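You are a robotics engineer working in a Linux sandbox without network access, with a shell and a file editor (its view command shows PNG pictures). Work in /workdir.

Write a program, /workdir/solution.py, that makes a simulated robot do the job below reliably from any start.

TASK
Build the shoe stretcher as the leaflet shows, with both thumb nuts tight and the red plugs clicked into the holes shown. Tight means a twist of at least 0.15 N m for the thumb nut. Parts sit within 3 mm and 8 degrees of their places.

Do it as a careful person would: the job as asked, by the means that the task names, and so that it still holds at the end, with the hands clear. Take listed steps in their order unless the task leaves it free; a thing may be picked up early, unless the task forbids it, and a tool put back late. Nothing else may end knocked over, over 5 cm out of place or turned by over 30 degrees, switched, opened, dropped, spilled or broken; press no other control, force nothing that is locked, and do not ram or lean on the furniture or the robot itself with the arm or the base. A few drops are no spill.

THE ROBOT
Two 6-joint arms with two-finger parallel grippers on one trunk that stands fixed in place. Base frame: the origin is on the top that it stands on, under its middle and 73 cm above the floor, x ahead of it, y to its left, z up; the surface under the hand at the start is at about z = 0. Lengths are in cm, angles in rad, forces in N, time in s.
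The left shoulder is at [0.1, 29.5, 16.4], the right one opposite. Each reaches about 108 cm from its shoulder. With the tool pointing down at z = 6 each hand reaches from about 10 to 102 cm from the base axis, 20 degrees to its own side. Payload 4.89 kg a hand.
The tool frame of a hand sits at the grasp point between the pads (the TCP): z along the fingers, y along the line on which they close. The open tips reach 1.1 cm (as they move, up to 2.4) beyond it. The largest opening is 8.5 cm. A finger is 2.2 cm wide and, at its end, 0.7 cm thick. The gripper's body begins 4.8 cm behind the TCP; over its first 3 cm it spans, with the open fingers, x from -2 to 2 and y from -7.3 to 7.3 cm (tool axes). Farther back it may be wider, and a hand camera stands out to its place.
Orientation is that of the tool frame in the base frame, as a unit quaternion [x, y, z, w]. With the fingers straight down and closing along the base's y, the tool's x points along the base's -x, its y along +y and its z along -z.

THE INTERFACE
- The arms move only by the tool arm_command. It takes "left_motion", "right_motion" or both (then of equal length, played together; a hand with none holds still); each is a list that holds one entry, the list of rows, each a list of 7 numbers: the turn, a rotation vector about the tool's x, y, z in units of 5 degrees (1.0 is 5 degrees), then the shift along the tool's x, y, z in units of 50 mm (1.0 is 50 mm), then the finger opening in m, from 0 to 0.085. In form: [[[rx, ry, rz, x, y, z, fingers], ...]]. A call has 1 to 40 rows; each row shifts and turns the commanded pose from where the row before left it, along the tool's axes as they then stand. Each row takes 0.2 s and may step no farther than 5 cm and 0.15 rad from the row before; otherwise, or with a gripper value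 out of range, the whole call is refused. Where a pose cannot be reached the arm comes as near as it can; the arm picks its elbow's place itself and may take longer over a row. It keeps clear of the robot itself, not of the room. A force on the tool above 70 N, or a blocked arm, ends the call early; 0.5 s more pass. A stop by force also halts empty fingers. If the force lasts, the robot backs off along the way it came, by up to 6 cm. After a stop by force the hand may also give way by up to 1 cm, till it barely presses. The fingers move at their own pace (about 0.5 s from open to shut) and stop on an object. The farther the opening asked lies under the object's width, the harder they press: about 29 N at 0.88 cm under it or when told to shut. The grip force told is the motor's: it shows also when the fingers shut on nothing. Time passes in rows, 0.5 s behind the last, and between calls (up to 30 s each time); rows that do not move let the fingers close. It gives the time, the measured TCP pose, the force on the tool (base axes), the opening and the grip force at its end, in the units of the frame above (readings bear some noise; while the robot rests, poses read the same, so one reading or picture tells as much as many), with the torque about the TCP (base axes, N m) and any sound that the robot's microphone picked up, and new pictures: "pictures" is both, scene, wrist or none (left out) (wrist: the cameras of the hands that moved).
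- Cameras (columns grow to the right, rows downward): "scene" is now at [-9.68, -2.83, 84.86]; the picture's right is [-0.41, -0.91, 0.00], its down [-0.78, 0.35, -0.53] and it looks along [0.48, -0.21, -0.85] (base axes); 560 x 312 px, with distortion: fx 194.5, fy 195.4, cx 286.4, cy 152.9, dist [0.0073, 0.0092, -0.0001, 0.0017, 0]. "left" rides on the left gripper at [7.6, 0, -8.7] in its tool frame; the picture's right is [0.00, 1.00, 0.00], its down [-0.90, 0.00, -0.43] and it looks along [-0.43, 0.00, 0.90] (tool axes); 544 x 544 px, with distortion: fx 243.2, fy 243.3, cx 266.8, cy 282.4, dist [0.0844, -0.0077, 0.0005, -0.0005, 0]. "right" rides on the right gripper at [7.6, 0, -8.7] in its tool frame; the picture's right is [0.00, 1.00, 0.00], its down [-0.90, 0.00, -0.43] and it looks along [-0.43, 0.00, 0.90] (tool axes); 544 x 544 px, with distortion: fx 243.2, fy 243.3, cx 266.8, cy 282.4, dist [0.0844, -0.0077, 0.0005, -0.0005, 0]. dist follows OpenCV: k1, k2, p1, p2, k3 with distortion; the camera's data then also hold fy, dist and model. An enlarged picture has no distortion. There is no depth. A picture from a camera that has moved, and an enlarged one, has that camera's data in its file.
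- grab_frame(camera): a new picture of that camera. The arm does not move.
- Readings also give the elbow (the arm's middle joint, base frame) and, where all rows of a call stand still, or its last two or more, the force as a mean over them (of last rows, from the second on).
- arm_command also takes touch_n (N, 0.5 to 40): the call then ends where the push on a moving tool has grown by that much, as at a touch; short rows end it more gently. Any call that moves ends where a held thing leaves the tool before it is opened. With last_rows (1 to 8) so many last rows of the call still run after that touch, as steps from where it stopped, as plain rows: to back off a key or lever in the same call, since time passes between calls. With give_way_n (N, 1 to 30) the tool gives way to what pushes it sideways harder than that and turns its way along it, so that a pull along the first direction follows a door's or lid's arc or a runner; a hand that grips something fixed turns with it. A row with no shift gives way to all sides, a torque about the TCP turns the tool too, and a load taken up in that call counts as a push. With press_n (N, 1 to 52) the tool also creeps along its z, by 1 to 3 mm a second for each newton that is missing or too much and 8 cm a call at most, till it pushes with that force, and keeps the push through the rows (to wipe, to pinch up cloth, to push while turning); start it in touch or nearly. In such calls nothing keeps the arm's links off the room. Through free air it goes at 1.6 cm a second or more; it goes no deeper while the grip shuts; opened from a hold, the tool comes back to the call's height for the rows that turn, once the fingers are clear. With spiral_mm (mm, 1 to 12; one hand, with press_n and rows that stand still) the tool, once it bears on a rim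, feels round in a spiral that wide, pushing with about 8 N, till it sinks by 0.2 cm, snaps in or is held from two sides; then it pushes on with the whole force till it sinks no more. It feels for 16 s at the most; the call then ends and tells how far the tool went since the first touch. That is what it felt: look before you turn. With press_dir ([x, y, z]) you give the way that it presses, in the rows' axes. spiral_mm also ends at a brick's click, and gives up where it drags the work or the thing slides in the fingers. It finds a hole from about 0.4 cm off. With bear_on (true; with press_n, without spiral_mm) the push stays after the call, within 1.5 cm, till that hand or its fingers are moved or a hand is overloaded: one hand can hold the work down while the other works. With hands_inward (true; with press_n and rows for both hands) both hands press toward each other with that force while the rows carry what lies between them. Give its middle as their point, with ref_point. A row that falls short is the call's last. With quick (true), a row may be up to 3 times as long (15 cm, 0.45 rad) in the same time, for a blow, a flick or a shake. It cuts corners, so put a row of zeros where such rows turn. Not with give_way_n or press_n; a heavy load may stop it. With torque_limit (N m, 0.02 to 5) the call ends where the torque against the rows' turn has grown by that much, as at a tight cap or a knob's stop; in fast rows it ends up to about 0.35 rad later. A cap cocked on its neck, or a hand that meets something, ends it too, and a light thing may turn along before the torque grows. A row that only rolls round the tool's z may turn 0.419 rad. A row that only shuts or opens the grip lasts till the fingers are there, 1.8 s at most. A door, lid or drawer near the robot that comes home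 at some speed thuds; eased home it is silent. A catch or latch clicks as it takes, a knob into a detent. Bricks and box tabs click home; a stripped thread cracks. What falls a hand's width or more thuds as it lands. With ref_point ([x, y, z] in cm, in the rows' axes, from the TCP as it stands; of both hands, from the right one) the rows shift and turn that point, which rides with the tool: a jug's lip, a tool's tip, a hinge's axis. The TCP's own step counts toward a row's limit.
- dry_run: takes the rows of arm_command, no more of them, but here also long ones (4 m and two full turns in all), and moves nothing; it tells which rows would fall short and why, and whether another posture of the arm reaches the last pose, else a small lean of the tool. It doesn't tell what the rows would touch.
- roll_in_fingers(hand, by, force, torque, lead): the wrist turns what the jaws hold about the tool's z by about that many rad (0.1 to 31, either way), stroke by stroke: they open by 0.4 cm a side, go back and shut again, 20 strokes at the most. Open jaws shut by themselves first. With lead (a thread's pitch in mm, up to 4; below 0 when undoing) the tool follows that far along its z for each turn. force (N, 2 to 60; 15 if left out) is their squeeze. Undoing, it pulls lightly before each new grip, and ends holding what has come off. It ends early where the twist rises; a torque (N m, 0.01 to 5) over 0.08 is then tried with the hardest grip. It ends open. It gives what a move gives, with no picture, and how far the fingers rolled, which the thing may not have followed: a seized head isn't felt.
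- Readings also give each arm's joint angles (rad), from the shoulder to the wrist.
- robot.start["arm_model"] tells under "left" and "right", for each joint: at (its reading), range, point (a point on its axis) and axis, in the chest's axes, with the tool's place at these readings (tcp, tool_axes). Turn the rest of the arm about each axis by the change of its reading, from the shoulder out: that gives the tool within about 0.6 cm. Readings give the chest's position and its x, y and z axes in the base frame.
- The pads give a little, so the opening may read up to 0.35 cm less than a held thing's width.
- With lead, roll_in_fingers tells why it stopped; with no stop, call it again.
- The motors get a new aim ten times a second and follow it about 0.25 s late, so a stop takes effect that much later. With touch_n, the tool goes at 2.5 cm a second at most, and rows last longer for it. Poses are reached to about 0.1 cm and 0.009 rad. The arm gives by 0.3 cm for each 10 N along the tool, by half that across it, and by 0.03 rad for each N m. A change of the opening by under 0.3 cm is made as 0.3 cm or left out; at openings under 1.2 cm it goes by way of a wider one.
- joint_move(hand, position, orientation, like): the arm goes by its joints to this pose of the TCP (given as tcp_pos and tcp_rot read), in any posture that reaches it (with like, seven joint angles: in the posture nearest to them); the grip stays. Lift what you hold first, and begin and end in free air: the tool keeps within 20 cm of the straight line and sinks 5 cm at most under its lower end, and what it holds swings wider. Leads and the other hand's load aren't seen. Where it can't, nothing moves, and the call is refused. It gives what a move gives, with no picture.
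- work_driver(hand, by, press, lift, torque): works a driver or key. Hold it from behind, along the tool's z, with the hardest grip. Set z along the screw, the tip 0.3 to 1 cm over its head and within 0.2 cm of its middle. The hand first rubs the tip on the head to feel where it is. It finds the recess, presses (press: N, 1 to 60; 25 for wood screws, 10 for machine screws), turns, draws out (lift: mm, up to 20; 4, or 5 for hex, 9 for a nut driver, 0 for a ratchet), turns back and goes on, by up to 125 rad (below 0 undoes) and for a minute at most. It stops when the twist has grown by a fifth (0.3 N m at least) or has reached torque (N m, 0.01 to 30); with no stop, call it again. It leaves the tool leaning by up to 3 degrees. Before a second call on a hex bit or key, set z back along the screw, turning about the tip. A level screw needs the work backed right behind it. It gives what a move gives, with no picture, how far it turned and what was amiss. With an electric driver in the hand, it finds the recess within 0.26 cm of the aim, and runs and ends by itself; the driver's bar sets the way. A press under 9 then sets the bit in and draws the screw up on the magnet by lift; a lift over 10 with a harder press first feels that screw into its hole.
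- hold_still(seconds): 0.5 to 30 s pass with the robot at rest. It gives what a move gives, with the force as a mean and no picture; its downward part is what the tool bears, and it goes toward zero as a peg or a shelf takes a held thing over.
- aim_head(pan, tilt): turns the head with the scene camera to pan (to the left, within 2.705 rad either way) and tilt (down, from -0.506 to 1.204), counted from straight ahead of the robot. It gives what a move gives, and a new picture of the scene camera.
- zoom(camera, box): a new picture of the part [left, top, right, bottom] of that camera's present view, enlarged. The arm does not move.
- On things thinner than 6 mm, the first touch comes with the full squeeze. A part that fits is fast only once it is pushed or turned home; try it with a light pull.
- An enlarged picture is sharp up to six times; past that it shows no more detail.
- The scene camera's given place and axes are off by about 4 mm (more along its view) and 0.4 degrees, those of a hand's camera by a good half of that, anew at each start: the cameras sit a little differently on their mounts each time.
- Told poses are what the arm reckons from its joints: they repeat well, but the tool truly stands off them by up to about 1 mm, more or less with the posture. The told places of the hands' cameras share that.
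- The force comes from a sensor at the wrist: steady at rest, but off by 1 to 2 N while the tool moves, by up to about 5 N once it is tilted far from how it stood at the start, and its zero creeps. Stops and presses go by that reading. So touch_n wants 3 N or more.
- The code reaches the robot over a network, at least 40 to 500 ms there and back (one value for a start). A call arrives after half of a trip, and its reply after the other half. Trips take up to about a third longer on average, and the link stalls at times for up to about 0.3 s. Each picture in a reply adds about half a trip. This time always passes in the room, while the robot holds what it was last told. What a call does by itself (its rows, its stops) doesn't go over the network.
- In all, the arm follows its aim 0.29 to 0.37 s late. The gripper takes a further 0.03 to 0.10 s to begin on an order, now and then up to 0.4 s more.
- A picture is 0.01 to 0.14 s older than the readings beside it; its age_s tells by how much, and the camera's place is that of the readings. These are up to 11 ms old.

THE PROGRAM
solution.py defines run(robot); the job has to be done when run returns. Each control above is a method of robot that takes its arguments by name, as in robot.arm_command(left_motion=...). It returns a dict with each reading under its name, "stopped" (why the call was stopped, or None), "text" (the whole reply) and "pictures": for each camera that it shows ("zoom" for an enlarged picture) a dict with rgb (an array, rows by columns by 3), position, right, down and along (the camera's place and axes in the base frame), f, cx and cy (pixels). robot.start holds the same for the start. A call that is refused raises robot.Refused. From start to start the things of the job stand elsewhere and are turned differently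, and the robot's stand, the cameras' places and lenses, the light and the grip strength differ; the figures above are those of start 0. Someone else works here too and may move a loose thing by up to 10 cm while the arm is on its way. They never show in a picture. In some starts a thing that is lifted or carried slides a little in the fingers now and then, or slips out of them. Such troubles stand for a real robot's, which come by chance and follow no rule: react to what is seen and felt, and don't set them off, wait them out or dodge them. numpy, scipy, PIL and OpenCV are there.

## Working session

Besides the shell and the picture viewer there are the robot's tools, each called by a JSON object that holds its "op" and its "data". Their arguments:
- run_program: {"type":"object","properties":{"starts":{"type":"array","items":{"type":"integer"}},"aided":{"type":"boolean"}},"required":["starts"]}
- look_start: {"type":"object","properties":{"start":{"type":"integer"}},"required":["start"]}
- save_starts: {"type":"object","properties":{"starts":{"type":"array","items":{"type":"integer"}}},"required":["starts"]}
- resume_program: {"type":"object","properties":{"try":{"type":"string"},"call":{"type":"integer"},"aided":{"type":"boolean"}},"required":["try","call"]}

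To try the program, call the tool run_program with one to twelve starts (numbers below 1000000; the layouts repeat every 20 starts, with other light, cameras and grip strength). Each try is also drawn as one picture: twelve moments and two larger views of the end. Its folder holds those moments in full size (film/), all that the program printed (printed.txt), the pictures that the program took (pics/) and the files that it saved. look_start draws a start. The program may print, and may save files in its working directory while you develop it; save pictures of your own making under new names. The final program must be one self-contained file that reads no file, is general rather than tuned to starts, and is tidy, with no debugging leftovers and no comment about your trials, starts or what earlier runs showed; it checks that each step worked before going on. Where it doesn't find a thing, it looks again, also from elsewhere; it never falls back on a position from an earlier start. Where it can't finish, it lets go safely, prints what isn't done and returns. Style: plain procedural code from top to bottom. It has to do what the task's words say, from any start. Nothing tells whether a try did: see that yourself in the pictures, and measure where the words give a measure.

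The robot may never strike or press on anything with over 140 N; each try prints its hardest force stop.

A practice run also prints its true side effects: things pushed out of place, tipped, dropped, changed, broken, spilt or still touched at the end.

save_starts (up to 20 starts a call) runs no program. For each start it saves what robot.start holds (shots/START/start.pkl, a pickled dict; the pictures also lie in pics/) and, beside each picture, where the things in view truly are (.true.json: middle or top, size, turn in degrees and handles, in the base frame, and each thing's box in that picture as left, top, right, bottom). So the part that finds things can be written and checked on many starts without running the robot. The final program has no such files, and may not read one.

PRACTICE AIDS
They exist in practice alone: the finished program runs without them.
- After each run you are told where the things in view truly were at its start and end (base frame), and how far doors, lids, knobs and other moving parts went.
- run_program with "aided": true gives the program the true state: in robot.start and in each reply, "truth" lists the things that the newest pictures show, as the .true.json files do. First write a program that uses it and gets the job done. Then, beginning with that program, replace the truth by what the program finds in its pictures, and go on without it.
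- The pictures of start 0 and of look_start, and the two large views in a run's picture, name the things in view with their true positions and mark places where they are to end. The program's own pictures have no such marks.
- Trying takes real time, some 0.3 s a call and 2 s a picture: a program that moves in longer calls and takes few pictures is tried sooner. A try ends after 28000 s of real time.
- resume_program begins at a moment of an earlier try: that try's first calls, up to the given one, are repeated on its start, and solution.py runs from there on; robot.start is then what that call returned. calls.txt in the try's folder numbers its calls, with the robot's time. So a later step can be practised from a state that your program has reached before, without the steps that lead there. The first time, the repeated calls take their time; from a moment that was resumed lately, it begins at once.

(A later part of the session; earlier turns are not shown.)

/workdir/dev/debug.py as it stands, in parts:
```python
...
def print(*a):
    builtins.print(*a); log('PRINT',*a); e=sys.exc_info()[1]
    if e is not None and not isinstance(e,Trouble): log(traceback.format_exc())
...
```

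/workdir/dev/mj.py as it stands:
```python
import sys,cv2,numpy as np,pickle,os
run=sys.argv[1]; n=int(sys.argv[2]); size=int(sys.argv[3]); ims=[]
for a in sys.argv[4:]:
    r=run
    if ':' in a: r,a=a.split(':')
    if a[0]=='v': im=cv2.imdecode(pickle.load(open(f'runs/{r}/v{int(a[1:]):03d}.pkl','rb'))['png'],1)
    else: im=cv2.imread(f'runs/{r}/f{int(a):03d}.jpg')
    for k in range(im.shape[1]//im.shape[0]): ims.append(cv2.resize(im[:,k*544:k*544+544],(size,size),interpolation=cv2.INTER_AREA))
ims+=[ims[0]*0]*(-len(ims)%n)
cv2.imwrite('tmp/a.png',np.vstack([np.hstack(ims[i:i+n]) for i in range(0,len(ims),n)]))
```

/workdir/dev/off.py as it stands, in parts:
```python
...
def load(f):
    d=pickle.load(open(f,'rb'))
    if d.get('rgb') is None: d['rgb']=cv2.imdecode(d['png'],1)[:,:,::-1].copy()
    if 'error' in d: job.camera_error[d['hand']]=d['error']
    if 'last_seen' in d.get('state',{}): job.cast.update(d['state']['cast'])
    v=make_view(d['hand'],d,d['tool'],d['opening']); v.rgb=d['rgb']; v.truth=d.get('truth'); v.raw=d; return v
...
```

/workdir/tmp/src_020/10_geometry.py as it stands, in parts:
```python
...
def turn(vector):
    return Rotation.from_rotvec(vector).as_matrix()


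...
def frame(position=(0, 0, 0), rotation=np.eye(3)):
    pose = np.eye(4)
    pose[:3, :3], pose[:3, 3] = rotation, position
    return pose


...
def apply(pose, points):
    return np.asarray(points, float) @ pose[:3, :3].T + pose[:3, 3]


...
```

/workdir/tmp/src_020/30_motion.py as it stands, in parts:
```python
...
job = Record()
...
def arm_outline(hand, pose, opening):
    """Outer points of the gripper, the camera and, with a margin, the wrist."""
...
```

```bash
cd /workdir && sed -n 116,135p runs/022_start614/log.txt | cut -c1-260; echo; sed -n 292,310p runs/022_start615/log.txt | cut -c1-260; grep -l "stops so far" runs/0{1[4-9],2*}_*/log.txt; python dev/mj.py 022_start612 4 400 v78 v79 v80 v82 022_start616:v66 022_start616:v67 022_start616:v68 022_start616:v70
```

```text
   #78 t135 L 17  [31.77 12.08 15.42] y-29.7 F[0.59, -1.06, 0.4] T[0.12, 0.1, 0.0] w8.51 g0.1 
  jdg025 v[33] left half q 0.73 [24.07 21.54  1.  ] yaw -85.9 lean [-0.   0.1] | moved [ 0.04 -0.16  0.  ] [-0.1 -0.   0.2] | true-fit [-0.03  0.02 -0.01] yaw -86.0 tilt 0
   choose_hold fitting_holds left left half at [24.07 21.54  1.  ] yaw -85.9 lean [ 0. -0.] 1 goals (1s) -> tool [24.77 16.68  4.52] yaw 94.1 lean [ 0. -0.] FLIP w 3.9 open 5.7 goal tool [ 26.42 -19.91   4.9 ] yaw 90.4 lean [-0. -0.] FLIP
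   #82 t140 L 12  [24.82 16.7  12.32] y-85.5 F[-0.19, -1.43, 0.96] T[0.26, -0.02, -0.01] w5.72 g0.0 
   #83 t143 L 11 {'touch_n': 8} [24.73 16.73  7.97] y-86.0 F[0.06, -1.34, 0.48] T[0.18, 0.01, 0.01] w5.72 g0.2 
  jdg026 v[33, 34] left half q 0.74 [24.09 21.54  0.99] yaw -85.9 lean [-0.1 -0. ] | moved [-0.    0.01 -0.01] [ 0.  -0.1 -0. ] | true-fit [-0.04  0.01 -0.  ] yaw -86.0 tilt 0
  jdg027 v[34] left half q 0.78 [24.1  21.57  1.02] yaw -85.9 lean [-0. -0.] | moved [-0.02  0.01  0.03] [0.  0.1 0. ] | true-fit [-0.05 -0.01 -0.02] yaw -86.0 tilt 0
   #85 t145 L 3  [24.7  16.63  7.96] y-86.0 F[-0.22, -1.57, 1.0] T[0.22, 0.0, 0.0] w5.72 g0.0 
   #86 t147 L 3  [24.82 16.71  8.08] y-86.0 F[-0.57, -0.83, 1.01] T[0.12, -0.07, 0.0] w5.72 g0.1 
   #87 t150 L 10 {'touch_n': 6} [24.86 16.69  4.57] y-86.0 F[-0.07, -0.24, 0.98] T[0.03, -0.01, 0.0] w5.72 g0.1 
   #88 t151 L 1  [24.84 16.71  4.63] y-86.0 F[-0.67, 0.24, 3.51] T[-0.05, -0.03, -0.01] w3.89 g38.5 
   #89 t152 L 6  [24.84 16.7   4.63] y-86.0 F[0.2, 0.1, 0.7] T[0.02, 0.0, 0.0] w3.89 g38.8 stopped in row 1 (left hand): the force on the tool passed its limit at 70 N (the readings are from after the stop)
      > stops so far: 1, the hardest at 70 N
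   #90 t154 L 8  [24.84 16.68 12.32] y-86.0 F[-0.44, -0.51, -0.12] T[0.05, -0.01, -0.02] w3.89 g38.3 
      > stops so far: 1, the hardest at 70 N
  fit028 v[35] left half q 0.82 [24.15 21.6   8.73] yaw -86.2 lean [0. 0.] | moved [-0.02 -0.   -0.06] [-0.3 -0.5 -0.3] | true-fit [ 0.03 -0.04 -0.03] yaw -86.0 tilt 0
   <- take [ 26.04 -15.02   1.38] yaw -89.6 lean [-0. -0.]
== put_on left spindle [190s]
== sight_seat left spindle [190s]
   #94 t160 L 20  [ 20.6  -21.07  12.24] y-89.4 F[0.3, -1.18, -0.24] T[0.06, 0.06, 0.01] w3.89 g39.1 

   #240 t368 L 18  [41.28 17.88 63.01] y-0.1 F[-0.76, -0.26, 0.19] T[0.05, -0.05, -0.01] w6.07 g0.2 
   #242 t373 R 18  [23.17 -7.74 15.09] y42.8 F[-0.15, -0.16, -0.6] T[0.09, 0.01, 0.02] w8.51 g0.0 
  jdg059 v[61] right half q 0.71 [ 23.07 -10.21   1.52] yaw -148.8 lean [ 0.  -7.7] | moved [0.01 0.01 0.01] [-0.1  0.   0. ] | true-fit [-0.17 -0.05 -0.02] yaw -149.0 tilt 8
   choose_hold fitting_holds right right half at [ 23.07 -10.21   1.52] yaw -148.8 lean [ 0.  -7.7] 1 goals (0s) -> tool [ 18.26 -12.43   4.42] yaw -148.8 lean [ 0.  -7.7] FLIP w 3.9 open 5.7 goal tool [28.36  1.36  4.9 ] yaw -97.2 lean [ 0. -0.] FLIP
   #246 t375 R 6  [ 18.3  -12.43  12.28] y31.1 F[-0.71, -0.47, -0.89] T[0.05, -0.04, 0.0] w5.73 g0.0 
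   #247 t378 R 11 {'touch_n': 8} [ 18.29 -12.42   7.93] y31.1 F[-0.6, 0.02, -0.56] T[-0.01, -0.11, -0.01] w5.73 g0.1 
  jdg060 v[61, 62] right half q 0.72 [ 23.07 -10.21   1.53] yaw -148.8 lean [-0.  -7.7] | moved [-0.    0.    0.01] [ 0.1 -0.  -0. ] | true-fit [-0.17 -0.06 -0.03] yaw -149.0 tilt 8
  jdg061 v[62] right half q 0.74 [ 23.08 -10.21   1.52] yaw -148.8 lean [-0.1 -7.8] | moved [-0.01  0.   -0.01] [0.1 0.1 0. ] | true-fit [-0.17 -0.06 -0.02] yaw -149.0 tilt 8
   #249 t380 R 3  [ 18.28 -12.44   7.93] y31.2 F[-0.54, -0.17, -0.57] T[0.08, -0.12, 0.0] w5.73 g0.1 
   #250 t381 R 3  [ 18.19 -12.49   7.94] y31.1 F[-0.51, -0.25, -0.42] T[0.06, -0.12, 0.01] w5.73 g0.1 
   #251 t384 R 10 {'touch_n': 6} [ 18.22 -12.46   4.43] y31.1 F[-0.54, -0.53, -0.66] T[0.07, -0.1, 0.0] w5.73 g0.1 
   #252 t385 R 1  [ 18.2  -12.45   4.51] y31.3 F[-1.88, -1.39, 2.94] T[-0.01, -0.02, -0.02] w3.89 g36.3 stopped in row 1 (right hand): the force on the tool passed its limit at 70 N (the readings are from after the stop)
      > stops so far: 1, the hardest at 70 N
   #253 t387 R 6  [ 18.17 -12.51   5.93] y31.1 F[-0.41, -0.29, -2.41] T[0.08, -0.05, -0.01] w3.89 g36.7 
      > stops so far: 1, the hardest at 70 N
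   #254 t389 R 7  [ 18.19 -12.5   12.28] y31.1 F[-0.93, -0.48, -2.26] T[0.02, -0.16, -0.02] w3.89 g36.6 
      > stops so far: 1, the hardest at 70 N
  fit062 v[63] right half q 0.77 [ 23.02 -10.26   9.33] yaw -148.4 lean [-0.1 -7.8] | moved [ 0.03 -0.02 -0.06] [ 0.1 -0.1  0.5] | true-fit [-0.14 -0.08 -0.03] yaw -148.0 tilt 8
   <- take [29.32  6.17  1.38] yaw -97.2 lean [0. 0.]
runs/015_start229/log.txt
runs/016_start302/log.txt
runs/016_start308/log.txt
runs/016_start309/log.txt
runs/016_start310/log.txt
runs/022_start611/log.txt
runs/022_start614/log.txt
runs/022_start615/log.txt
runs/022_start618/log.txt
```

View /workdir/tmp/a.png

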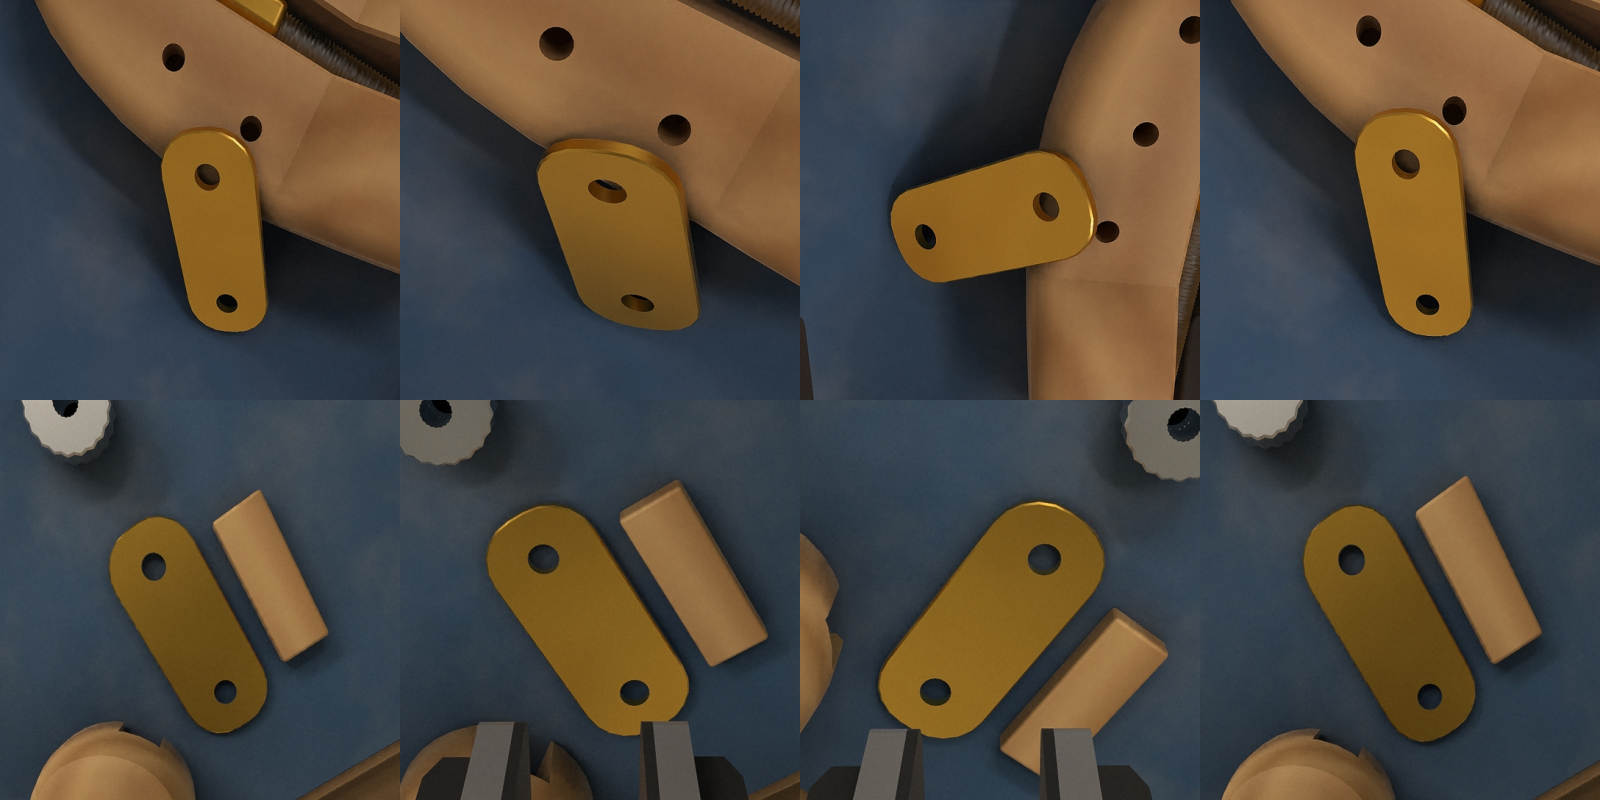

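```bash
cd /workdir && ls dev; grep -h -o "the hardest at [0-9]* N" runs/0{1[4-9],2*}_*/log.txt | sort | uniq -c; grep -n "passed its limit" runs/0{1[4-9],2*}_*/log.txt | cut -c1-200; grep -n -m1 -B1 "stops so far" runs/022_start611/log.txt runs/022_start618/log.txt | cut -c1-260; sed -n 376,388p runs/022_start614/log.txt | cut -c1-220; sed -n 488,498p runs/022_start602/log.txt | cut -c1-220; cat dev/res*.py 2>/dev/null | head -60
```

```text
base.py
debug.py
drop.py
ed.py
explore1.py
explore2.py
explore3.py
lib1.py
mj.py
models_p.py
mont.py
motion0.py
off.py
quick.py
rep.py
tri.py
unused.py
vis0.py
x_plate.py
x_reach.py
   2108 the hardest at 70 N
runs/015_start229/log.txt:197:   #147 t247 R 1  [ 18.22 -15.92   4.62] y3.4 F[-0.85, -0.73, 3.27] T[0.02, -0.01, 0.02] w3.88 g34.4 stopped in row 1 (right hand): the force on the tool passed its limit
runs/016_start308/log.txt:153:   #111 t179 L 1  [29.73 26.8   4.62] y-85.9 F[-0.97, -0.01, 3.36] T[0.01, 0.0, 0.01] w3.87 g35.8 stopped in row 1 (left hand): the force on the tool passed its limit at 
runs/016_start308/log.txt:625:   #389 t666 L 5 {'press_n': 8, 'press_dir': [0.0, 0.01, 1.0], 'spiral_mm': 4} [30.51 -2.88  7.93] y2.7 F[0.24, 0.27, 6.48] T[-0.06, 0.21, -0.06] w2.79 g36.0 stopped in r
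runs/016_start309/log.txt:233:   #179 t355 R 6  [ 18.41 -15.86   4.64] y3.4 F[-0.2, -0.5, 0.5] T[0.09, -0.01, -0.02] w3.87 g37.4 stopped in row 1 (right hand): the force on the tool passed its limit a
runs/016_start310/log.txt:153:   #111 t181 L 1  [29.78 36.81  4.57] y-85.7 F[-0.94, -0.26, 4.24] T[-0.08, -0.08, 0.06] w3.88 g37.9 stopped in row 1 (left hand): the force on the tool passed its limit 
runs/022_start614/log.txt:127:   #89 t152 L 6  [24.84 16.7   4.63] y-86.0 F[0.2, 0.1, 0.7] T[0.02, 0.0, 0.0] w3.89 g38.8 stopped in row 1 (left hand): the force on the tool passed its limit at 70 N (t
runs/022_start615/log.txt:303:   #252 t385 R 1  [ 18.2  -12.45   4.51] y31.3 F[-1.88, -1.39, 2.94] T[-0.01, -0.02, -0.02] w3.89 g36.3 stopped in row 1 (right hand): the force on the tool passed its li
runs/022_start611/log.txt-547-   #411 t898 R 23 {'touch_n': 4} [35.98 19.09  6.21] y48.0 F[0.3, 0.3, -2.9] T[0.19, -0.16, -0.01] w2.17 g38.6 stopped in row 17 (right hand): the arm was blocked (forearm on something outside)
runs/022_start611/log.txt:548:      > the right forearm leant on something, up to 80 N | hardest press of base, trunk or arm so far: 79 N | stops so far: 1
--
runs/022_start618/log.txt-1093-   #848 t1496 R 25 {'touch_n': 4} [35.41 27.72  6.54] y41.8 F[-2.4, -3.1, 0.2] T[0.28, -0.24, -0.01] w2.23 g35.1 stopped in row 15 (right hand): the arm was blocked (forearm on something outside)
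runs/022_start618/log.txt:1094:      > the right forearm leant on something, up to 82 N | hardest press of base, trunk or arm so far: 81 N | stops so far: 1
      > stops so far: 1, the hardest at 70 N
   #223 t390 R 17 {'touch_n': 8} [37.43 -4.39  5.14] y60.3 F[-0.81, 0.73, 0.63] T[-0.06, -0.12, 0.05] w7.99 g0.1 
      > stops so far: 1, the hardest at 70 N
  jdg058 v[61, 62] plate q 0.83 [37.1  -4.75  1.53] yaw 90.0 lean [19.8  0.7] | moved [ 0.02 -0.    0.05] [ 0.7  0.1 -0.3] | true-fit [ 0.   -0.   -0.07] yaw -90.0 tilt 17
  jdg059 v[62] plate q 0.86 [37.1  -4.73  1.49] yaw 90.0 lean [19.9  0.4] | moved [-0.   -0.01 -0.04] [-0.3 -0.1  0. ] | true-fit [-0.   -0.02 -0.03] yaw -90.0 tilt 17
   #225 t393 R 3  [37.31 -4.47  5.14] y60.0 F[-0.2, 0.21, -0.03] T[-0.03, 0.02, -0.03] w7.99 g0.0 
      > stops so far: 1, the hardest at 70 N
   #226 t395 R 6 {'touch_n': 6} [37.33 -4.46  3.12] y60.0 F[-0.44, 0.86, 0.55] T[-0.05, -0.02, 0.02] w7.99 g0.1 
      > stops so far: 1, the hardest at 70 N
   #227 t396 R 1  [37.28 -4.38  3.39] y60.0 F[-2.79, 1.41, 5.68] T[-0.19, -0.11, 0.06] w5.08 g2.6 
      > stops so far: 1, the hardest at 70 N
PRINT fit_plate: the plate is not in the fingers
== clear_hands [504s]
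   #398 t629 R 3  [ 26.28 -19.03   6.86] y105.1 F[-0.21, -0.05, -0.29] T[-0.05, 0.0, 0.01] w8.21 g0.1 
   #399 t631 R 5 {'touch_n': 6} [ 26.34 -19.09   5.78] y105.1 F[0.0, -0.27, -0.29] T[0.0, -0.02, 0.02] w8.21 g0.1 
   #400 t633 R 6 {'touch_n': 4} [ 26.4  -19.01   5.34] y105.1 F[0.03, -0.2, -0.45] T[0.0, 0.01, 0.01] w8.21 g0.1 
   #401 t634 R 1  [ 26.39 -19.02   5.76] y105.0 F[-3.5, -1.19, 10.7] T[-0.16, 0.49, -0.01] w6.44 g44.7 
   #402 t636 R 6  [ 26.34 -19.02   6.8 ] y105.0 F[-0.05, -0.42, -1.23] T[0.01, 0.04, 0.0] w6.44 g44.8 
   #403 t638 R 6  [ 26.33 -19.07  12.31] y105.0 F[-0.18, -0.28, -0.9] T[0.0, 0.02, -0.01] w6.44 g44.8 
  fit098 v[108] plate q 0.88 [ 26.09 -18.34  10.53] yaw 84.8 lean [-0.6 -0. ] | moved [ 0.03 -0.01 -0.44] [-0.1  0.6 -0.8] | true-fit [0.01 0.04 0.02] yaw -95.0 tilt 1
   <- take [32.35 13.1   1.  ] yaw 40.9 lean [-0. -0.]
== set_down right [948s]
   #405 t640 R 17  [29.59 -0.92 12.22] y79.6 F[0.1, -0.1, -0.6] T[0.0, 0.02, 0.02] w5.2 g0.2 stopped in row 9 (right hand): the held thing left the tool
PRINT fit_plate: the plate is not in the fingers
```

{"op": "save_starts", "data": {"starts": [612,616,602,614]}}

```text
shots/612: start.pkl, pics/000_scene.true.json, pics/000_right.true.json, pics/000_left.true.json
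shots/616: start.pkl, pics/000_scene.true.json, pics/000_right.true.json, pics/000_left.true.json
shots/602: start.pkl, pics/000_scene.true.json, pics/000_right.true.json, pics/000_left.true.json
shots/614: start.pkl, pics/000_scene.true.json, pics/000_right.true.json, pics/000_left.true.json
```

```bash
cd /workdir && grep -l "leant on" runs/*/log.txt; for s in 611:547 618:1093; do f=runs/022_start${s%:*}/log.txt; n=${s#*:}; sed -n "$((n-75)),$((n+5))p" $f | grep -v " dry \|choose_hold fitting" | cut -c1-330 | tail -24; echo; done; sed -n '409,413p' runs/022_start611/calls.txt | cut -c1-400
```

```text
runs/015_start229/log.txt
runs/016_start302/log.txt
runs/016_start307/log.txt
runs/022_start610/log.txt
runs/022_start611/log.txt
runs/022_start618/log.txt
runs/022_start619/log.txt
   #394 t852 R 17  [ 34.27 -26.6   13.97] y3.9 F[0.25, -0.22, -0.61] T[0.05, 0.0, 0.01] w3.34 g0.1 
  jdg106 v[107] nut q 0.87 [ 27.   -27.01   2.4 ] yaw -176.0 lean [-0. -0.] FLIP | moved [-0.04  0.09 -0.  ] [ 0. -0. -0.] | true-fit [-0.1  -0.09 -0.  ] yaw 64.0 tilt 180
   choose_hold all_holds right nut 2 at [ 27.   -27.01   2.4 ] yaw -176.0 lean [-0.  0.] FLIP 48 goals (6s) -> tool [ 28.26 -26.92   3.52] yaw -176.0 lean [-3.2 45.8] FLIP w 2.3 open 4.1 goal tool [35.76 19.6   3.43] yaw -131.0 lean [ 33.2 -28.9] FLIP
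   #399 t859 R 10  [ 28.35 -26.94  12.28] y3.8 F[-0.32, -0.56, 1.98] T[0.02, -0.22, -0.06] w4.14 g0.0 
   #400 t864 R 16 {'touch_n': 8} [ 28.25 -26.94   5.5 ] y4.3 F[-0.51, -0.52, 2.05] T[0.03, -0.29, -0.05] w4.14 g0.1 
  jdg107 v[107, 108] nut q 0.85 [ 27.   -27.02   2.42] yaw -176.5 lean [-1.   0.9] FLIP | moved [-0.   -0.01 -0.02] [0.9 1.  0.4] | true-fit [-0.09 -0.07 -0.02] yaw 64.0 tilt 180
  jdg108 v[108] nut q 0.85 [ 26.99 -27.04   2.39] yaw -177.0 lean [-1.   1.1] FLIP | moved [ 0.01 -0.02  0.04] [0.  0.2 0.5] | true-fit [-0.08 -0.05  0.01] yaw 64.0 tilt 180
   #402 t866 R 3  [ 28.22 -26.96   5.61] y3.3 F[-0.41, -0.68, 2.01] T[0.06, -0.28, -0.07] w4.14 g0.0 
   #403 t869 R 7 {'touch_n': 6} [ 28.23 -26.97   3.55] y3.3 F[-0.27, -0.53, 2.09] T[0.02, -0.27, -0.05] w4.14 g0.1 
   #404 t871 R 6 {'touch_n': 4} [ 28.21 -26.97   3.33] y3.3 F[-0.2, -0.8, 2.6] T[0.05, -0.24, -0.07] w4.14 g0.0 stopped in row 4 (right hand): TOUCH
   #405 t872 R 1  [ 28.3  -26.99   3.45] y3.4 F[0.83, -0.8, 5.44] T[0.05, -0.24, -0.09] w2.17 g38.0 
   #406 t875 R 6  [ 28.19 -26.97   4.82] y3.3 F[-0.76, -0.72, 1.14] T[0.04, -0.28, -0.08] w2.17 g38.3 
   #407 t877 R 7  [ 28.26 -26.95  12.37] y3.3 F[-0.48, -0.82, 1.67] T[0.07, -0.19, -0.1] w2.17 g38.5 
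  fit109 v[109] nut q 0.86 [ 26.77 -27.01  11.43] yaw -176.6 lean [-0.1  2.5] FLIP | moved [0.26 0.03 0.01] [-0.1  2.5  0.1] | true-fit [-0.04 -0.09 -0.13] yaw 75.0 tilt 179
   <- take [36.5  20.44  2.16] yaw -173.9 lean [ 67.9 -59.1] FLIP
== set_down right [1440s]
   #409 t884 R 23  [35.95 19.61 12.38] y48.0 F[0.23, 0.22, -2.31] T[0.2, -0.14, 0.03] w2.17 g38.1 
   #410 t893 R 40 {'touch_n': 4} [35.88 19.59  6.44] y48.0 F[-0.1, -0.1, -2.5] T[0.17, -0.16, 0.0] w2.17 g38.3 
   #411 t898 R 23 {'touch_n': 4} [35.98 19.09  6.21] y48.0 F[0.3, 0.3, -2.9] T[0.19, -0.16, -0.01] w2.17 g38.6 stopped in row 17 (right hand): the arm was blocked (forearm on something outside)
      > the right forearm leant on something, up to 80 N | hardest press of base, trunk or arm so far: 79 N | stops so far: 1
   #412 t903 R 22 {'touch_n': 4} [36.16 18.67  6.16] y47.9 F[0.4, 0.3, -3.1] T[0.19, -0.16, -0.01] w2.17 g38.2 stopped in row 15 (right hand): the arm was blocked (forearm on something outside)
      > the right forearm leant on something, up to 81 N | hardest press of base, trunk or arm so far: 80 N | stops so far: 2
   #413 t904 R 1  [36.17 18.68  6.16] y47.9 F[0.34, 0.48, -2.81] T[0.2, -0.15, 0.01] w3.31 g0.1 
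      > hardest press of base, trunk or arm so far: 80 N | stops so far: 2

   #827 t1457 R 23  [32.78 34.81 13.89] y124.9 F[-0.39, -0.19, 0.29] T[0.14, -0.08, -0.02] w3.35 g0.0 
  jdg178 v[192] nut q 0.89 [36.95 28.66  2.4 ] yaw 177.5 lean [-0.1 -0. ] FLIP | moved [-0.01 -0.01 -0.  ] [ 0. -0.  0.] | true-fit [-0.05 -0.06 -0.  ] yaw 156.0 tilt 180
   choose_hold all_holds right nut 2 at [36.95 28.66  2.4 ] yaw 177.5 lean [-0. -0.] FLIP 48 goals (3s) -> tool [35.88 29.34  3.52] yaw -32.5 lean [-24.6 -38.8] FLIP w 2.3 open 4.1 goal tool [35.64 27.61  3.43] yaw -137.5 lean [ 29.8 -32.5] FLIP
   #836 t1463 R 11  [35.94 29.39 12.32] y147.9 F[-2.01, -0.84, 0.99] T[0.15, -0.17, 0.11] w4.15 g0.0 
   #837 t1467 R 16 {'touch_n': 8} [35.84 29.37  5.6 ] y147.4 F[-2.18, -1.0, 0.85] T[0.21, -0.18, 0.17] w4.12 g0.1 
  jdg179 v[192, 193] nut q 0.76 [36.94 28.66  2.35] yaw -32.5 lean [-3.3 -0.5] FLIP | moved [-0.01  0.01  0.05] [-2.5  2.2  0.1] | true-fit [-0.05 -0.02  0.05] yaw 156.0 tilt 180
  jdg180 v[193] nut q 0.82 [36.91 28.62  2.4 ] yaw -31.6 lean [-2.9 -0.6] FLIP | moved [-0.01  0.05 -0.06] [ 0.4 -0.1 -1. ] | true-fit [-0.01  0.01 -0.  ] yaw 156.0 tilt 180
   #839 t1468 R 3  [35.86 29.28  5.61] y147.2 F[-2.48, -0.67, 0.62] T[0.14, -0.19, 0.13] w4.15 g0.0 
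   #840 t1471 R 7 {'touch_n': 6} [35.89 29.29  3.49] y147.2 F[-2.0, -0.7, 0.78] T[0.15, -0.16, 0.11] w4.12 g0.1 
   #841 t1472 R 6 {'touch_n': 4} [35.88 29.31  3.39] y147.3 F[-2.0, -0.9, 1.6] T[0.15, -0.18, 0.09] w4.15 g0.0 stopped in row 4 (right hand): TOUCH
   #842 t1474 R 1  [35.81 29.32  3.52] y147.1 F[-3.26, -1.47, 3.1] T[0.13, -0.24, 0.13] w2.29 g35.8 
   #843 t1476 R 6  [35.88 29.31  4.84] y147.2 F[-2.42, -1.09, 0.14] T[0.16, -0.19, 0.14] w2.29 g35.8 
   #844 t1478 R 7  [35.87 29.33 12.38] y147.5 F[-2.43, -1.24, 0.2] T[0.16, -0.22, 0.15] w2.29 g35.9 
  fit181 v[194] nut q 0.89 [36.94 28.62 11.23] yaw -32.6 lean [-1.7 -2. ] FLIP | moved [0.01 0.01 0.17] [-0.   2.3 -0. ] | true-fit [-0.07  0.    0.07] yaw 157.0 tilt 180
   <- take [36.46 28.37  2.16] yaw 176.4 lean [ 60.9 -66.3] FLIP
== set_down right [2059s]
   #846 t1483 R 20  [35.51 27.58 12.23] y42.1 F[-2.31, -2.98, 0.58] T[0.27, -0.21, 0.02] w2.29 g35.7 
   #847 t1492 R 40 {'touch_n': 4} [35.46 27.58  6.28] y42.1 F[-2.3, -3.1, 0.8] T[0.24, -0.18, 0.0] w2.23 g36.0 
   #848 t1496 R 25 {'touch_n': 4} [35.41 27.72  6.54] y41.8 F[-2.4, -3.1, 0.2] T[0.28, -0.24, -0.01] w2.23 g35.1 stopped in row 15 (right hand): the arm was blocked (forearm on something outside)
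      > the right forearm leant on something, up to 82 N | hardest press of base, trunk or arm so far: 81 N | stops so far: 1
   #849 t1501 R 27 {'touch_n': 4} [35.35 27.86  7.04] y41.5 F[-2.1, -3.1, 0.3] T[0.26, -0.2, 0.02] w2.23 g35.9 stopped in row 14 (right hand): the arm was blocked (forearm on something outside)
      > the right forearm leant on something, up to 81 N | hardest press of base, trunk or arm so far: 81 N | stops so far: 2
   #850 t1502 R 1  [35.34 27.86  7.05] y41.5 F[-2.08, -3.02, 0.46] T[0.28, -0.23, 0.02] w3.44 g0.0 
      > hardest press of base, trunk or arm so far: 81 N | stops so far: 2

409 883.8 s arm_command
410 893.0 s arm_command
411 898.1 s arm_command
412 902.9 s arm_command
413 904.4 s arm_command
```

```bash
cd /workdir && python - <<'E'
import pickle,numpy as np
np.set_printoptions(precision=2,suppress=True,linewidth=200)
d=pickle.load(open('shots/612/start.pkl','rb'))
print(d.keys())
for h in ('left','right'):
    print(h)
    for k,v in d['arm_model'][h].items(): print(' ',k,np.round(v,2).tolist() if not isinstance(v,str) else v)
print(d['right_elbow'],d['right_joint angles'])
E
```

```text
dict_keys(['stopped', 'text', 't', 'left_tcp_pos', 'left_tcp_rot', 'left_force', 'left_wrist_torque', 'left_grip_width', 'left_grasp_force', 'left_joint angles', 'left_elbow', 'right_tcp_pos', 'right_tcp_rot', 'right_force', 'right_wrist_torque', 'right_grip_width', 'right_grasp_force', 'right_joint angles', 'right_elbow', 'chest position', 'chest axes', 'head pan, tilt', 'pictures', 'arm_model'])
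left
  at [0.41, 0.26, 0.0, 1.42, 1.68, 1.57, 0.41]
  range [[-2.97, 2.97], [-1.66, 1.95], [0.0, 0.0], [0.03, 2.86], [-1.15, 4.76], [-2.97, 2.97], [-3.05, 3.05]]
  point [[6.0, 42.0, 0.0], [0.55, 29.32, 0.0], [0.55, 29.32, 0.0], [15.81, 37.02, 41.06], [51.62, 21.63, 36.9], [46.61, 9.96, 36.9], [55.78, 6.01, 26.89]]
  axis [[0.0, 0.0, -1.0], [0.39, 0.92, 0.0], [0.0, 0.0, 0.0], [0.39, 0.92, 0.0], [-0.39, -0.92, 0.0], [0.92, -0.39, -0.0], [0.0, 0.0, 1.0]]Traceback (most recent call last):
  File "<stdin>", line 7, in <module>
    return _wrapfunc(a, 'round', decimals=decimals, out=out)
    return _wrapit(obj, method, *args, **kwds)
    result = getattr(arr, method)(*args, **kwds)
numpy._core._exceptions._UFuncOutputCastingError: Cannot cast ufunc 'multiply' output from dtype('float64') to dtype('bool') with casting rule 'same_kind'
```

```bash
cd /workdir && for f in runs/022_start610 runs/022_start619 runs/016_start302 runs/016_start307 runs/015_start229; do echo $f; grep -n -B1 "leant on" $f/log.txt | cut -c1-260 | head -6; done; grep -n -B12 "leant on" runs/022_start610/log.txt runs/022_start619/log.txt | grep "==\|choose" | cut -c1-330; python - <<'E'
import pickle,numpy as np
d=pickle.load(open('shots/612/start.pkl','rb'))
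for h in ('left','right'):
    print(h, d['arm_model'][h])
    print(d[h+'_elbow'],d[h+'_tcp_pos'],d[h+'_joint angles'])
E
ls runs/022_start611 runs/022_start611/film | grep -v "^[fv][0-9]"
```

```text
runs/022_start610
853-   #674 t935 R 25 {'touch_n': 4} [36.16 27.63  3.57] y47.8 F[-1.18, -1.9, 1.45] T[0.03, 0.03, 0.09] w2.17 g37.4 
854:      > the right forearm leant on something, up to 41 N | hardest press of base, trunk or arm so far: 41 N
855-   #675 t936 R 1  [36.15 27.68  3.62] y47.3 F[-1.01, -2.0, 1.74] T[0.05, 0.07, 0.11] w3.32 g0.0 
856:      > the right forearm leant on something, up to 47 N | hardest press of base, trunk or arm so far: 47 N
857-   #676 t939 R 8  [36.11 27.46 11.65] y47.4 F[-1.17, -1.95, 1.73] T[0.03, 0.06, 0.06] w3.32 g0.1 
858:      > the right forearm leant on something, up to 41 N | hardest press of base, trunk or arm so far: 47 N
runs/022_start619
547-   #424 t772 R 24 {'touch_n': 4} [36.16 22.51  3.75] y46.1 F[-0.93, -1.1, -2.52] T[0.33, -0.26, 0.03] w2.29 g37.7 
548:      > the right forearm leant on something, up to 59 N | hardest press of base, trunk or arm so far: 59 N
549-   #425 t773 R 1  [36.08 22.6   3.86] y45.6 F[-0.94, -1.03, -2.43] T[0.26, -0.19, 0.02] w3.48 g0.1 
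550:      > the right forearm leant on something, up to 62 N | hardest press of base, trunk or arm so far: 62 N
551-   #426 t776 R 8  [36.07 22.49 11.6 ] y46.2 F[-1.02, -1.36, -2.82] T[0.4, -0.32, 0.04] w3.48 g0.1 
552:      > the right forearm leant on something, up to 62 N | hardest press of base, trunk or arm so far: 62 N
runs/016_start302
678-   #544 t862 R 26 {'touch_n': 4} [31.23 11.54  5.86] y48.1 F[-1.3, -1.7, 2.5] T[-0.07, 0.0, 0.01] w1.68 g40.8 stopped in row 19 (right hand): the arm was blocked (forearm on something outside)
679:      > the right forearm leant on something, up to 78 N | hardest press of base, trunk or arm so far: 77 N | stops so far: 1
680-   #545 t866 R 22 {'touch_n': 4} [31.21 11.36  6.13] y48.1 F[-2.2, -2.3, 1.5] T[0.06, -0.15, -0.03] w1.68 g40.7 stopped in row 12 (right hand): the arm was blocked (forearm on something outside)
681:      > the right forearm leant on something, up to 77 N | hardest press of base, trunk or arm so far: 77 N | stops so far: 2
runs/016_start307
1980-   #1748 t3414 R 12 {'touch_n': 4} [42.72  9.79  8.78] y35.7 F[0.0, -1.21, 1.14] T[0.23, -0.12, -0.08] w1.63 g35.4 
1981:      > the right forearm leant on something, up to 4 N
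runs/015_start229
886-   #634 t1339 R 40 {'touch_n': 4} [35.54 22.54  8.58] y46.3 F[-0.8, 0.9, -0.1] T[-0.06, -0.03, -0.15] w5.24 g34.4 stopped in row 40 (right hand): the arm was blocked (forearm on something outside)
887:      > the right forearm leant on something, up to 81 N | hardest press of base, trunk or arm so far: 80 N | stops so far: 2, the hardest at 70 N
888-   #635 t1344 R 35 {'touch_n': 4} [35.71 22.58  8.84] y46.1 F[-1.5, 0.9, 0.1] T[-0.06, -0.08, -0.23] w5.24 g34.4 stopped in row 13 (right hand): the arm was blocked (forearm on something outside)
889:      > the right forearm leant on something, up to 95 N | hardest press of base, trunk or arm so far: 95 N | stops so far: 3, the hardest at 70 N
runs/022_start610/log.txt-850-== set_down right [1244s]
runs/022_start619/log.txt-544-== set_down right [1009s]
left {'at': [0.40596, 0.26145, 0.0, 1.41581, 1.67604, 1.56992, 0.40684], 'range': [[-2.96706, 2.96706], [-1.65806, 1.95477], [0.0, 0.0], [0.03491, 2.86234], [-1.15192, 4.76475], [-2.96706, 2.96706], [-3.05433, 3.05433]], 'point': [[6.0, 42.0, 0.0], [0.55, 29.32, 0.0], [0.55, 29.32, 0.0], [15.81, 37.02, 41.06], [51.62, 21.63, 36.9], [46.61, 9.96, 36.9], [55.78, 6.01, 26.89]], 'axis': [[0.0, 0.0, -1.0], [0.3949, 0.9187, 0.0], [0.0, 0.0, 0.0], [0.3949, 0.9187, 0.0], [-0.3949, -0.9187, 0.0], [0.9187, -0.3949, -0.0011], [0.0014, 0.0004, 1.0]], 'slides': [False, False, False, False, False, False, False], 'tcp': [55.76, 6.0, 12.68], 'tool_axes': [[-1.0, -0.0009, 0.0014], [-0.0009, 1.0, -0.0004], [-0.0014, -0.0004, -1.0]]}
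[15.8, 36.99, 57.5] [55.78, 6.0, 29.08] [0.407, 0.262, 0.0, 1.415, 1.676, 1.569, 0.407]
right {'at': [-0.31887, -0.09512, 0.0, 1.73573, 1.64026, 1.57045, -0.3187], 'range': [[-2.96706, 2.96706], [-1.65806, 1.95477], [0.0, 0.0], [0.03491, 2.86234], [-1.15192, 4.76475], [-2.96706, 2.96706], [-3.05433, 3.05433]], 'point': [[6.0, -42.0, 0.0], [10.33, -28.9, 0.0], [10.33, -28.9, 0.0], [2.39, -40.07, 42.31], [39.52, -52.33, 39.57], [43.5, -40.27, 39.57], [52.99, -43.4, 29.57]], 'axis': [[0.0, 0.0, 1.0], [0.3136, 0.9496, 0.0], [0.0, 0.0, 0.0], [0.3136, 0.9496, 0.0], [-0.3136, -0.9496, 0.0], [-0.9496, 0.3136, 0.0004], [-0.0003, 0.0004, -1.0]], 'slides': [False, False, False, False, False, False, False], 'tcp': [52.99, -43.4, 15.37], 'tool_axes': [[-1.0, 0.0002, 0.0003], [0.0002, 1.0, 0.0004], [-0.0003, 0.0004, -1.0]]}
[2.4, -40.09, 58.7] [52.99, -43.4, 31.76] [-0.319, -0.094, 0.0, 1.737, 1.641, 1.571, -0.319]
runs/022_start611:
calls.txt
film
film.png
log.txt
pics
printed.txt
solution.py

runs/022_start611/film:
00_0s.png
01_48s.png
02_98s.png
03_187s.png
04_305s.png
05_491s.png
06_746s.png
07_922s.png
08_1138s.png
09_1515s.png
10_1907s.png
11_2325s.png
```

```bash
cd /workdir && cat > solution.py <<'E'
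def run(robot):
    s=robot.start
    print({k:s[k] for k in s if k.startswith('right_')})
    robot.aim_head(pan=0.0,tilt=1.15)
    robot.zoom(camera='scene',box=[180,40,420,280])
E
sed -n '408,412p' runs/022_start611/calls.txt
```

```text
408 877.8 s zoom
409 883.8 s arm_command
410 893.0 s arm_command
411 898.1 s arm_command
412 902.9 s arm_command
```

{"op": "resume_program", "data": {"try": "022_start611", "call": 411, "aided": true}}

```text
start 611: the program ran to its end; ended at 901 s after 2 calls; force stops 0; side effects: stretcher nut1 is still touched; picture: runs/024_start611/film.png
truly, at the start (base frame, cm): stretcher spindle middle [28.6, 1.5, 4.0], turned -90.0 degrees; left wooden toe half middle [29.2, 27.9, 3.1], turned -86.0 degrees; right wooden toe half middle [26.8, -28.6, 3.1], turned -60.0 degrees; brass hinge plate middle [42.0, 9.1, 1.9], turned -90.0 degrees; wooden heel block middle [39.9, -2.3, 3.1], turned -33.0 degrees; thumb nut middle [35.5, 12.6, 1.7], turned -3.0 degrees; thumb nut middle [19.4, 28.2, 1.7], turned -118.0 degrees; red bunion plug middle [40.3, -22.3, 3.0], turned -90.0 degrees; red bunion plug middle [40.3, -26.9, 3.0], turned -90.0 degrees; red bunion plug middle [40.3, -31.5, 3.0], turned -90.0 degrees; stretcher leaflet middle [60.5, -3.0, 13.3], turned -90.0 degrees; drilled plug block middle [40.3, -26.9, 1.9], turned -90.0 degrees; blue work board middle [34.1, -1.0, 0.9], turned -90.0 degrees
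truly, at the end (base frame, cm): stretcher spindle middle [27.5, 1.0, 4.0], turned -73.0 degrees; left wooden toe half middle [32.9, -8.1, 3.5], turned -73.0 degrees; right wooden toe half middle [28.2, -9.6, 3.5], turned -74.0 degrees; brass hinge plate middle [28.9, -3.3, 5.8], turned -73.0 degrees; wooden heel block middle [39.9, -2.3, 3.1], turned -33.0 degrees; thumb nut middle [30.8, -2.6, 7.2], turned -36.0 degrees; thumb nut middle [37.2, 20.5, 4.7], turned 139.0 degrees; blue work board middle [34.1, -1.0, 0.9], turned -90.0 degrees; stretcher leaflet middle [60.5, -3.0, 13.3], turned -90.0 degrees
{'right_tcp_pos': [35.99, 19.14, 6.21], 'right_tcp_rot': [-0.374, 0.835, 0.168, 0.366], 'right_force': [0.3, 0.3, -2.9], 'right_wrist_torque': [0.19, -0.16, -0.01], 'right_grip_width': 2.17, 'right_grasp_force': 38.3, 'right_joint angles': [0.941, 0.641, 0.0, 2.049, 3.517, 1.635, 0.068], 'right_elbow': [20.4, -21.08, 50.51]}
```

View /workdir/runs/024_start611/film.png

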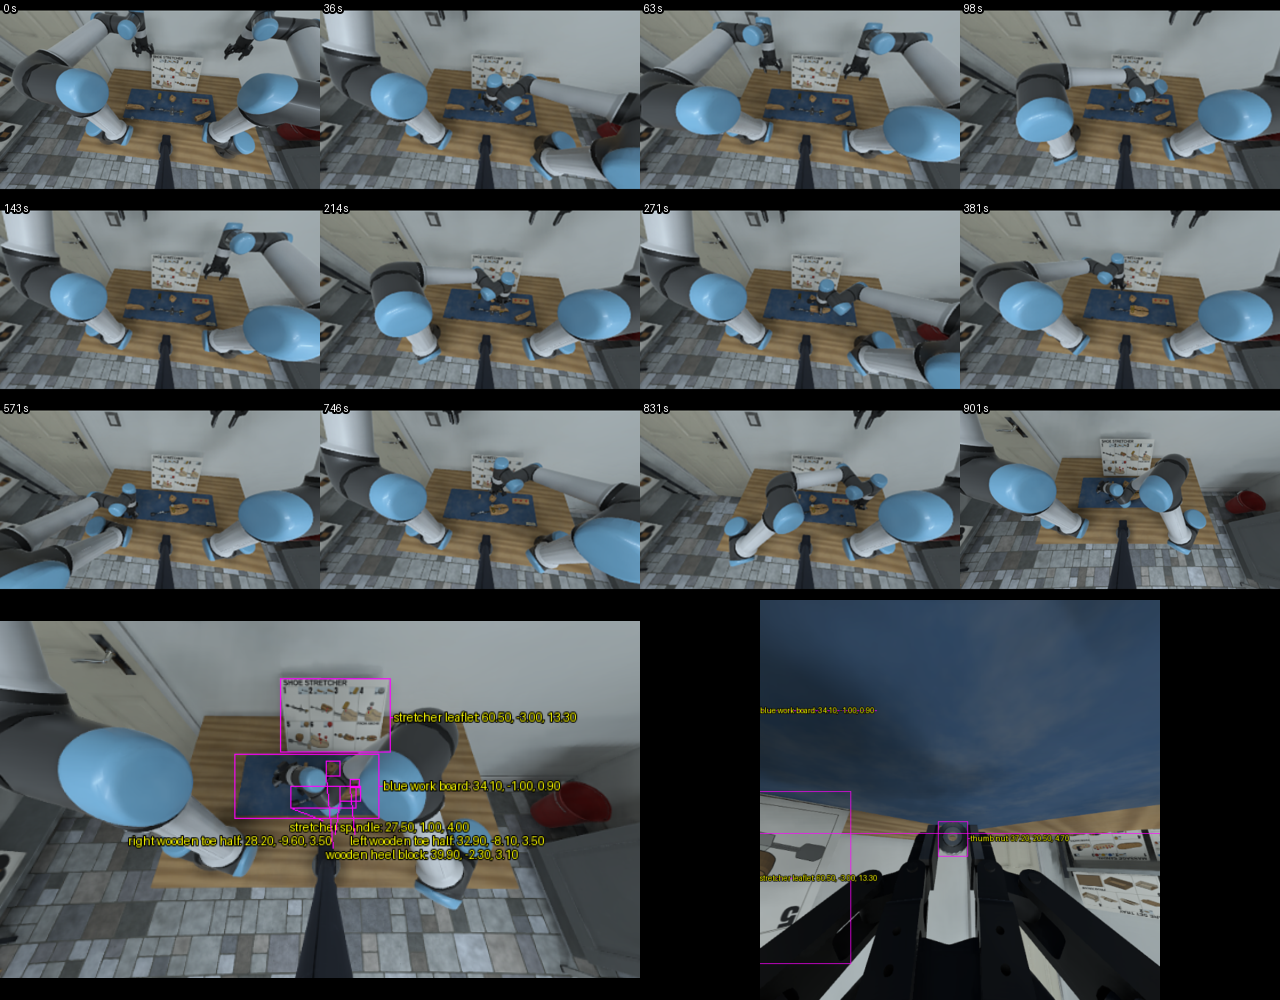

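```bash
cd /workdir && ls runs/024_start611/pics runs/023*; cat > tmp/arm.py <<'E'
exec(open('/workdir/dev/off.py').read())
st=pickle.load(open('shots/612/start.pkl','rb')); m=st['arm_model']['right']
def fk(q):
    T=np.eye(4); pts=[]
    for a,at,p,ax in zip(q,m['at'],m['point'],m['axis']):
        pts.append(apply(T,p)+[0,0,16.38])
        T=T@frame(p)@frame(rotation=turn(np.array(ax)*(a-at)))@frame(-np.array(p))
    return np.array(pts),apply(T,m['tcp'])+[0,0,16.38]
print(fk([0.941, 0.641, 0.0, 2.049, 3.517, 1.635, 0.068]))
job.arm_base={'right':np.array([6,-42.]),'left':np.array([6,42.])}
pose=frame([35.99,19.14,6.21],Rotation.from_quat([-0.374, 0.835, 0.168, 0.366]).as_matrix())
print(arm_outline('right',pose,2.0)[-18:].reshape(3,6,3).mean(1))
E
OMP_NUM_THREADS=1 python tmp/arm.py
```

```text
runs/024_start611/pics:
465_scene.json
465_scene.png
466_zoom.json
466_zoom.png
(array([[  6.  , -42.  ,  16.38],
       [ -5.15, -33.87,  16.38],
       [ -5.15, -33.87,  16.38],
       [ 20.41, -21.05,  50.44],
       [ 30.48,  -7.23,  15.17],
       [ 20.22,   0.25,  15.17],
       [ 29.04,  11.28,  15.77]]), array([35.93, 19.17,  6.18]))
[[24.33  5.83 22.42]
 [20.34  0.36 15.06]
 [30.84 -7.31 15.06]]ls: cannot access 'runs/023*': No such file or directory
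```

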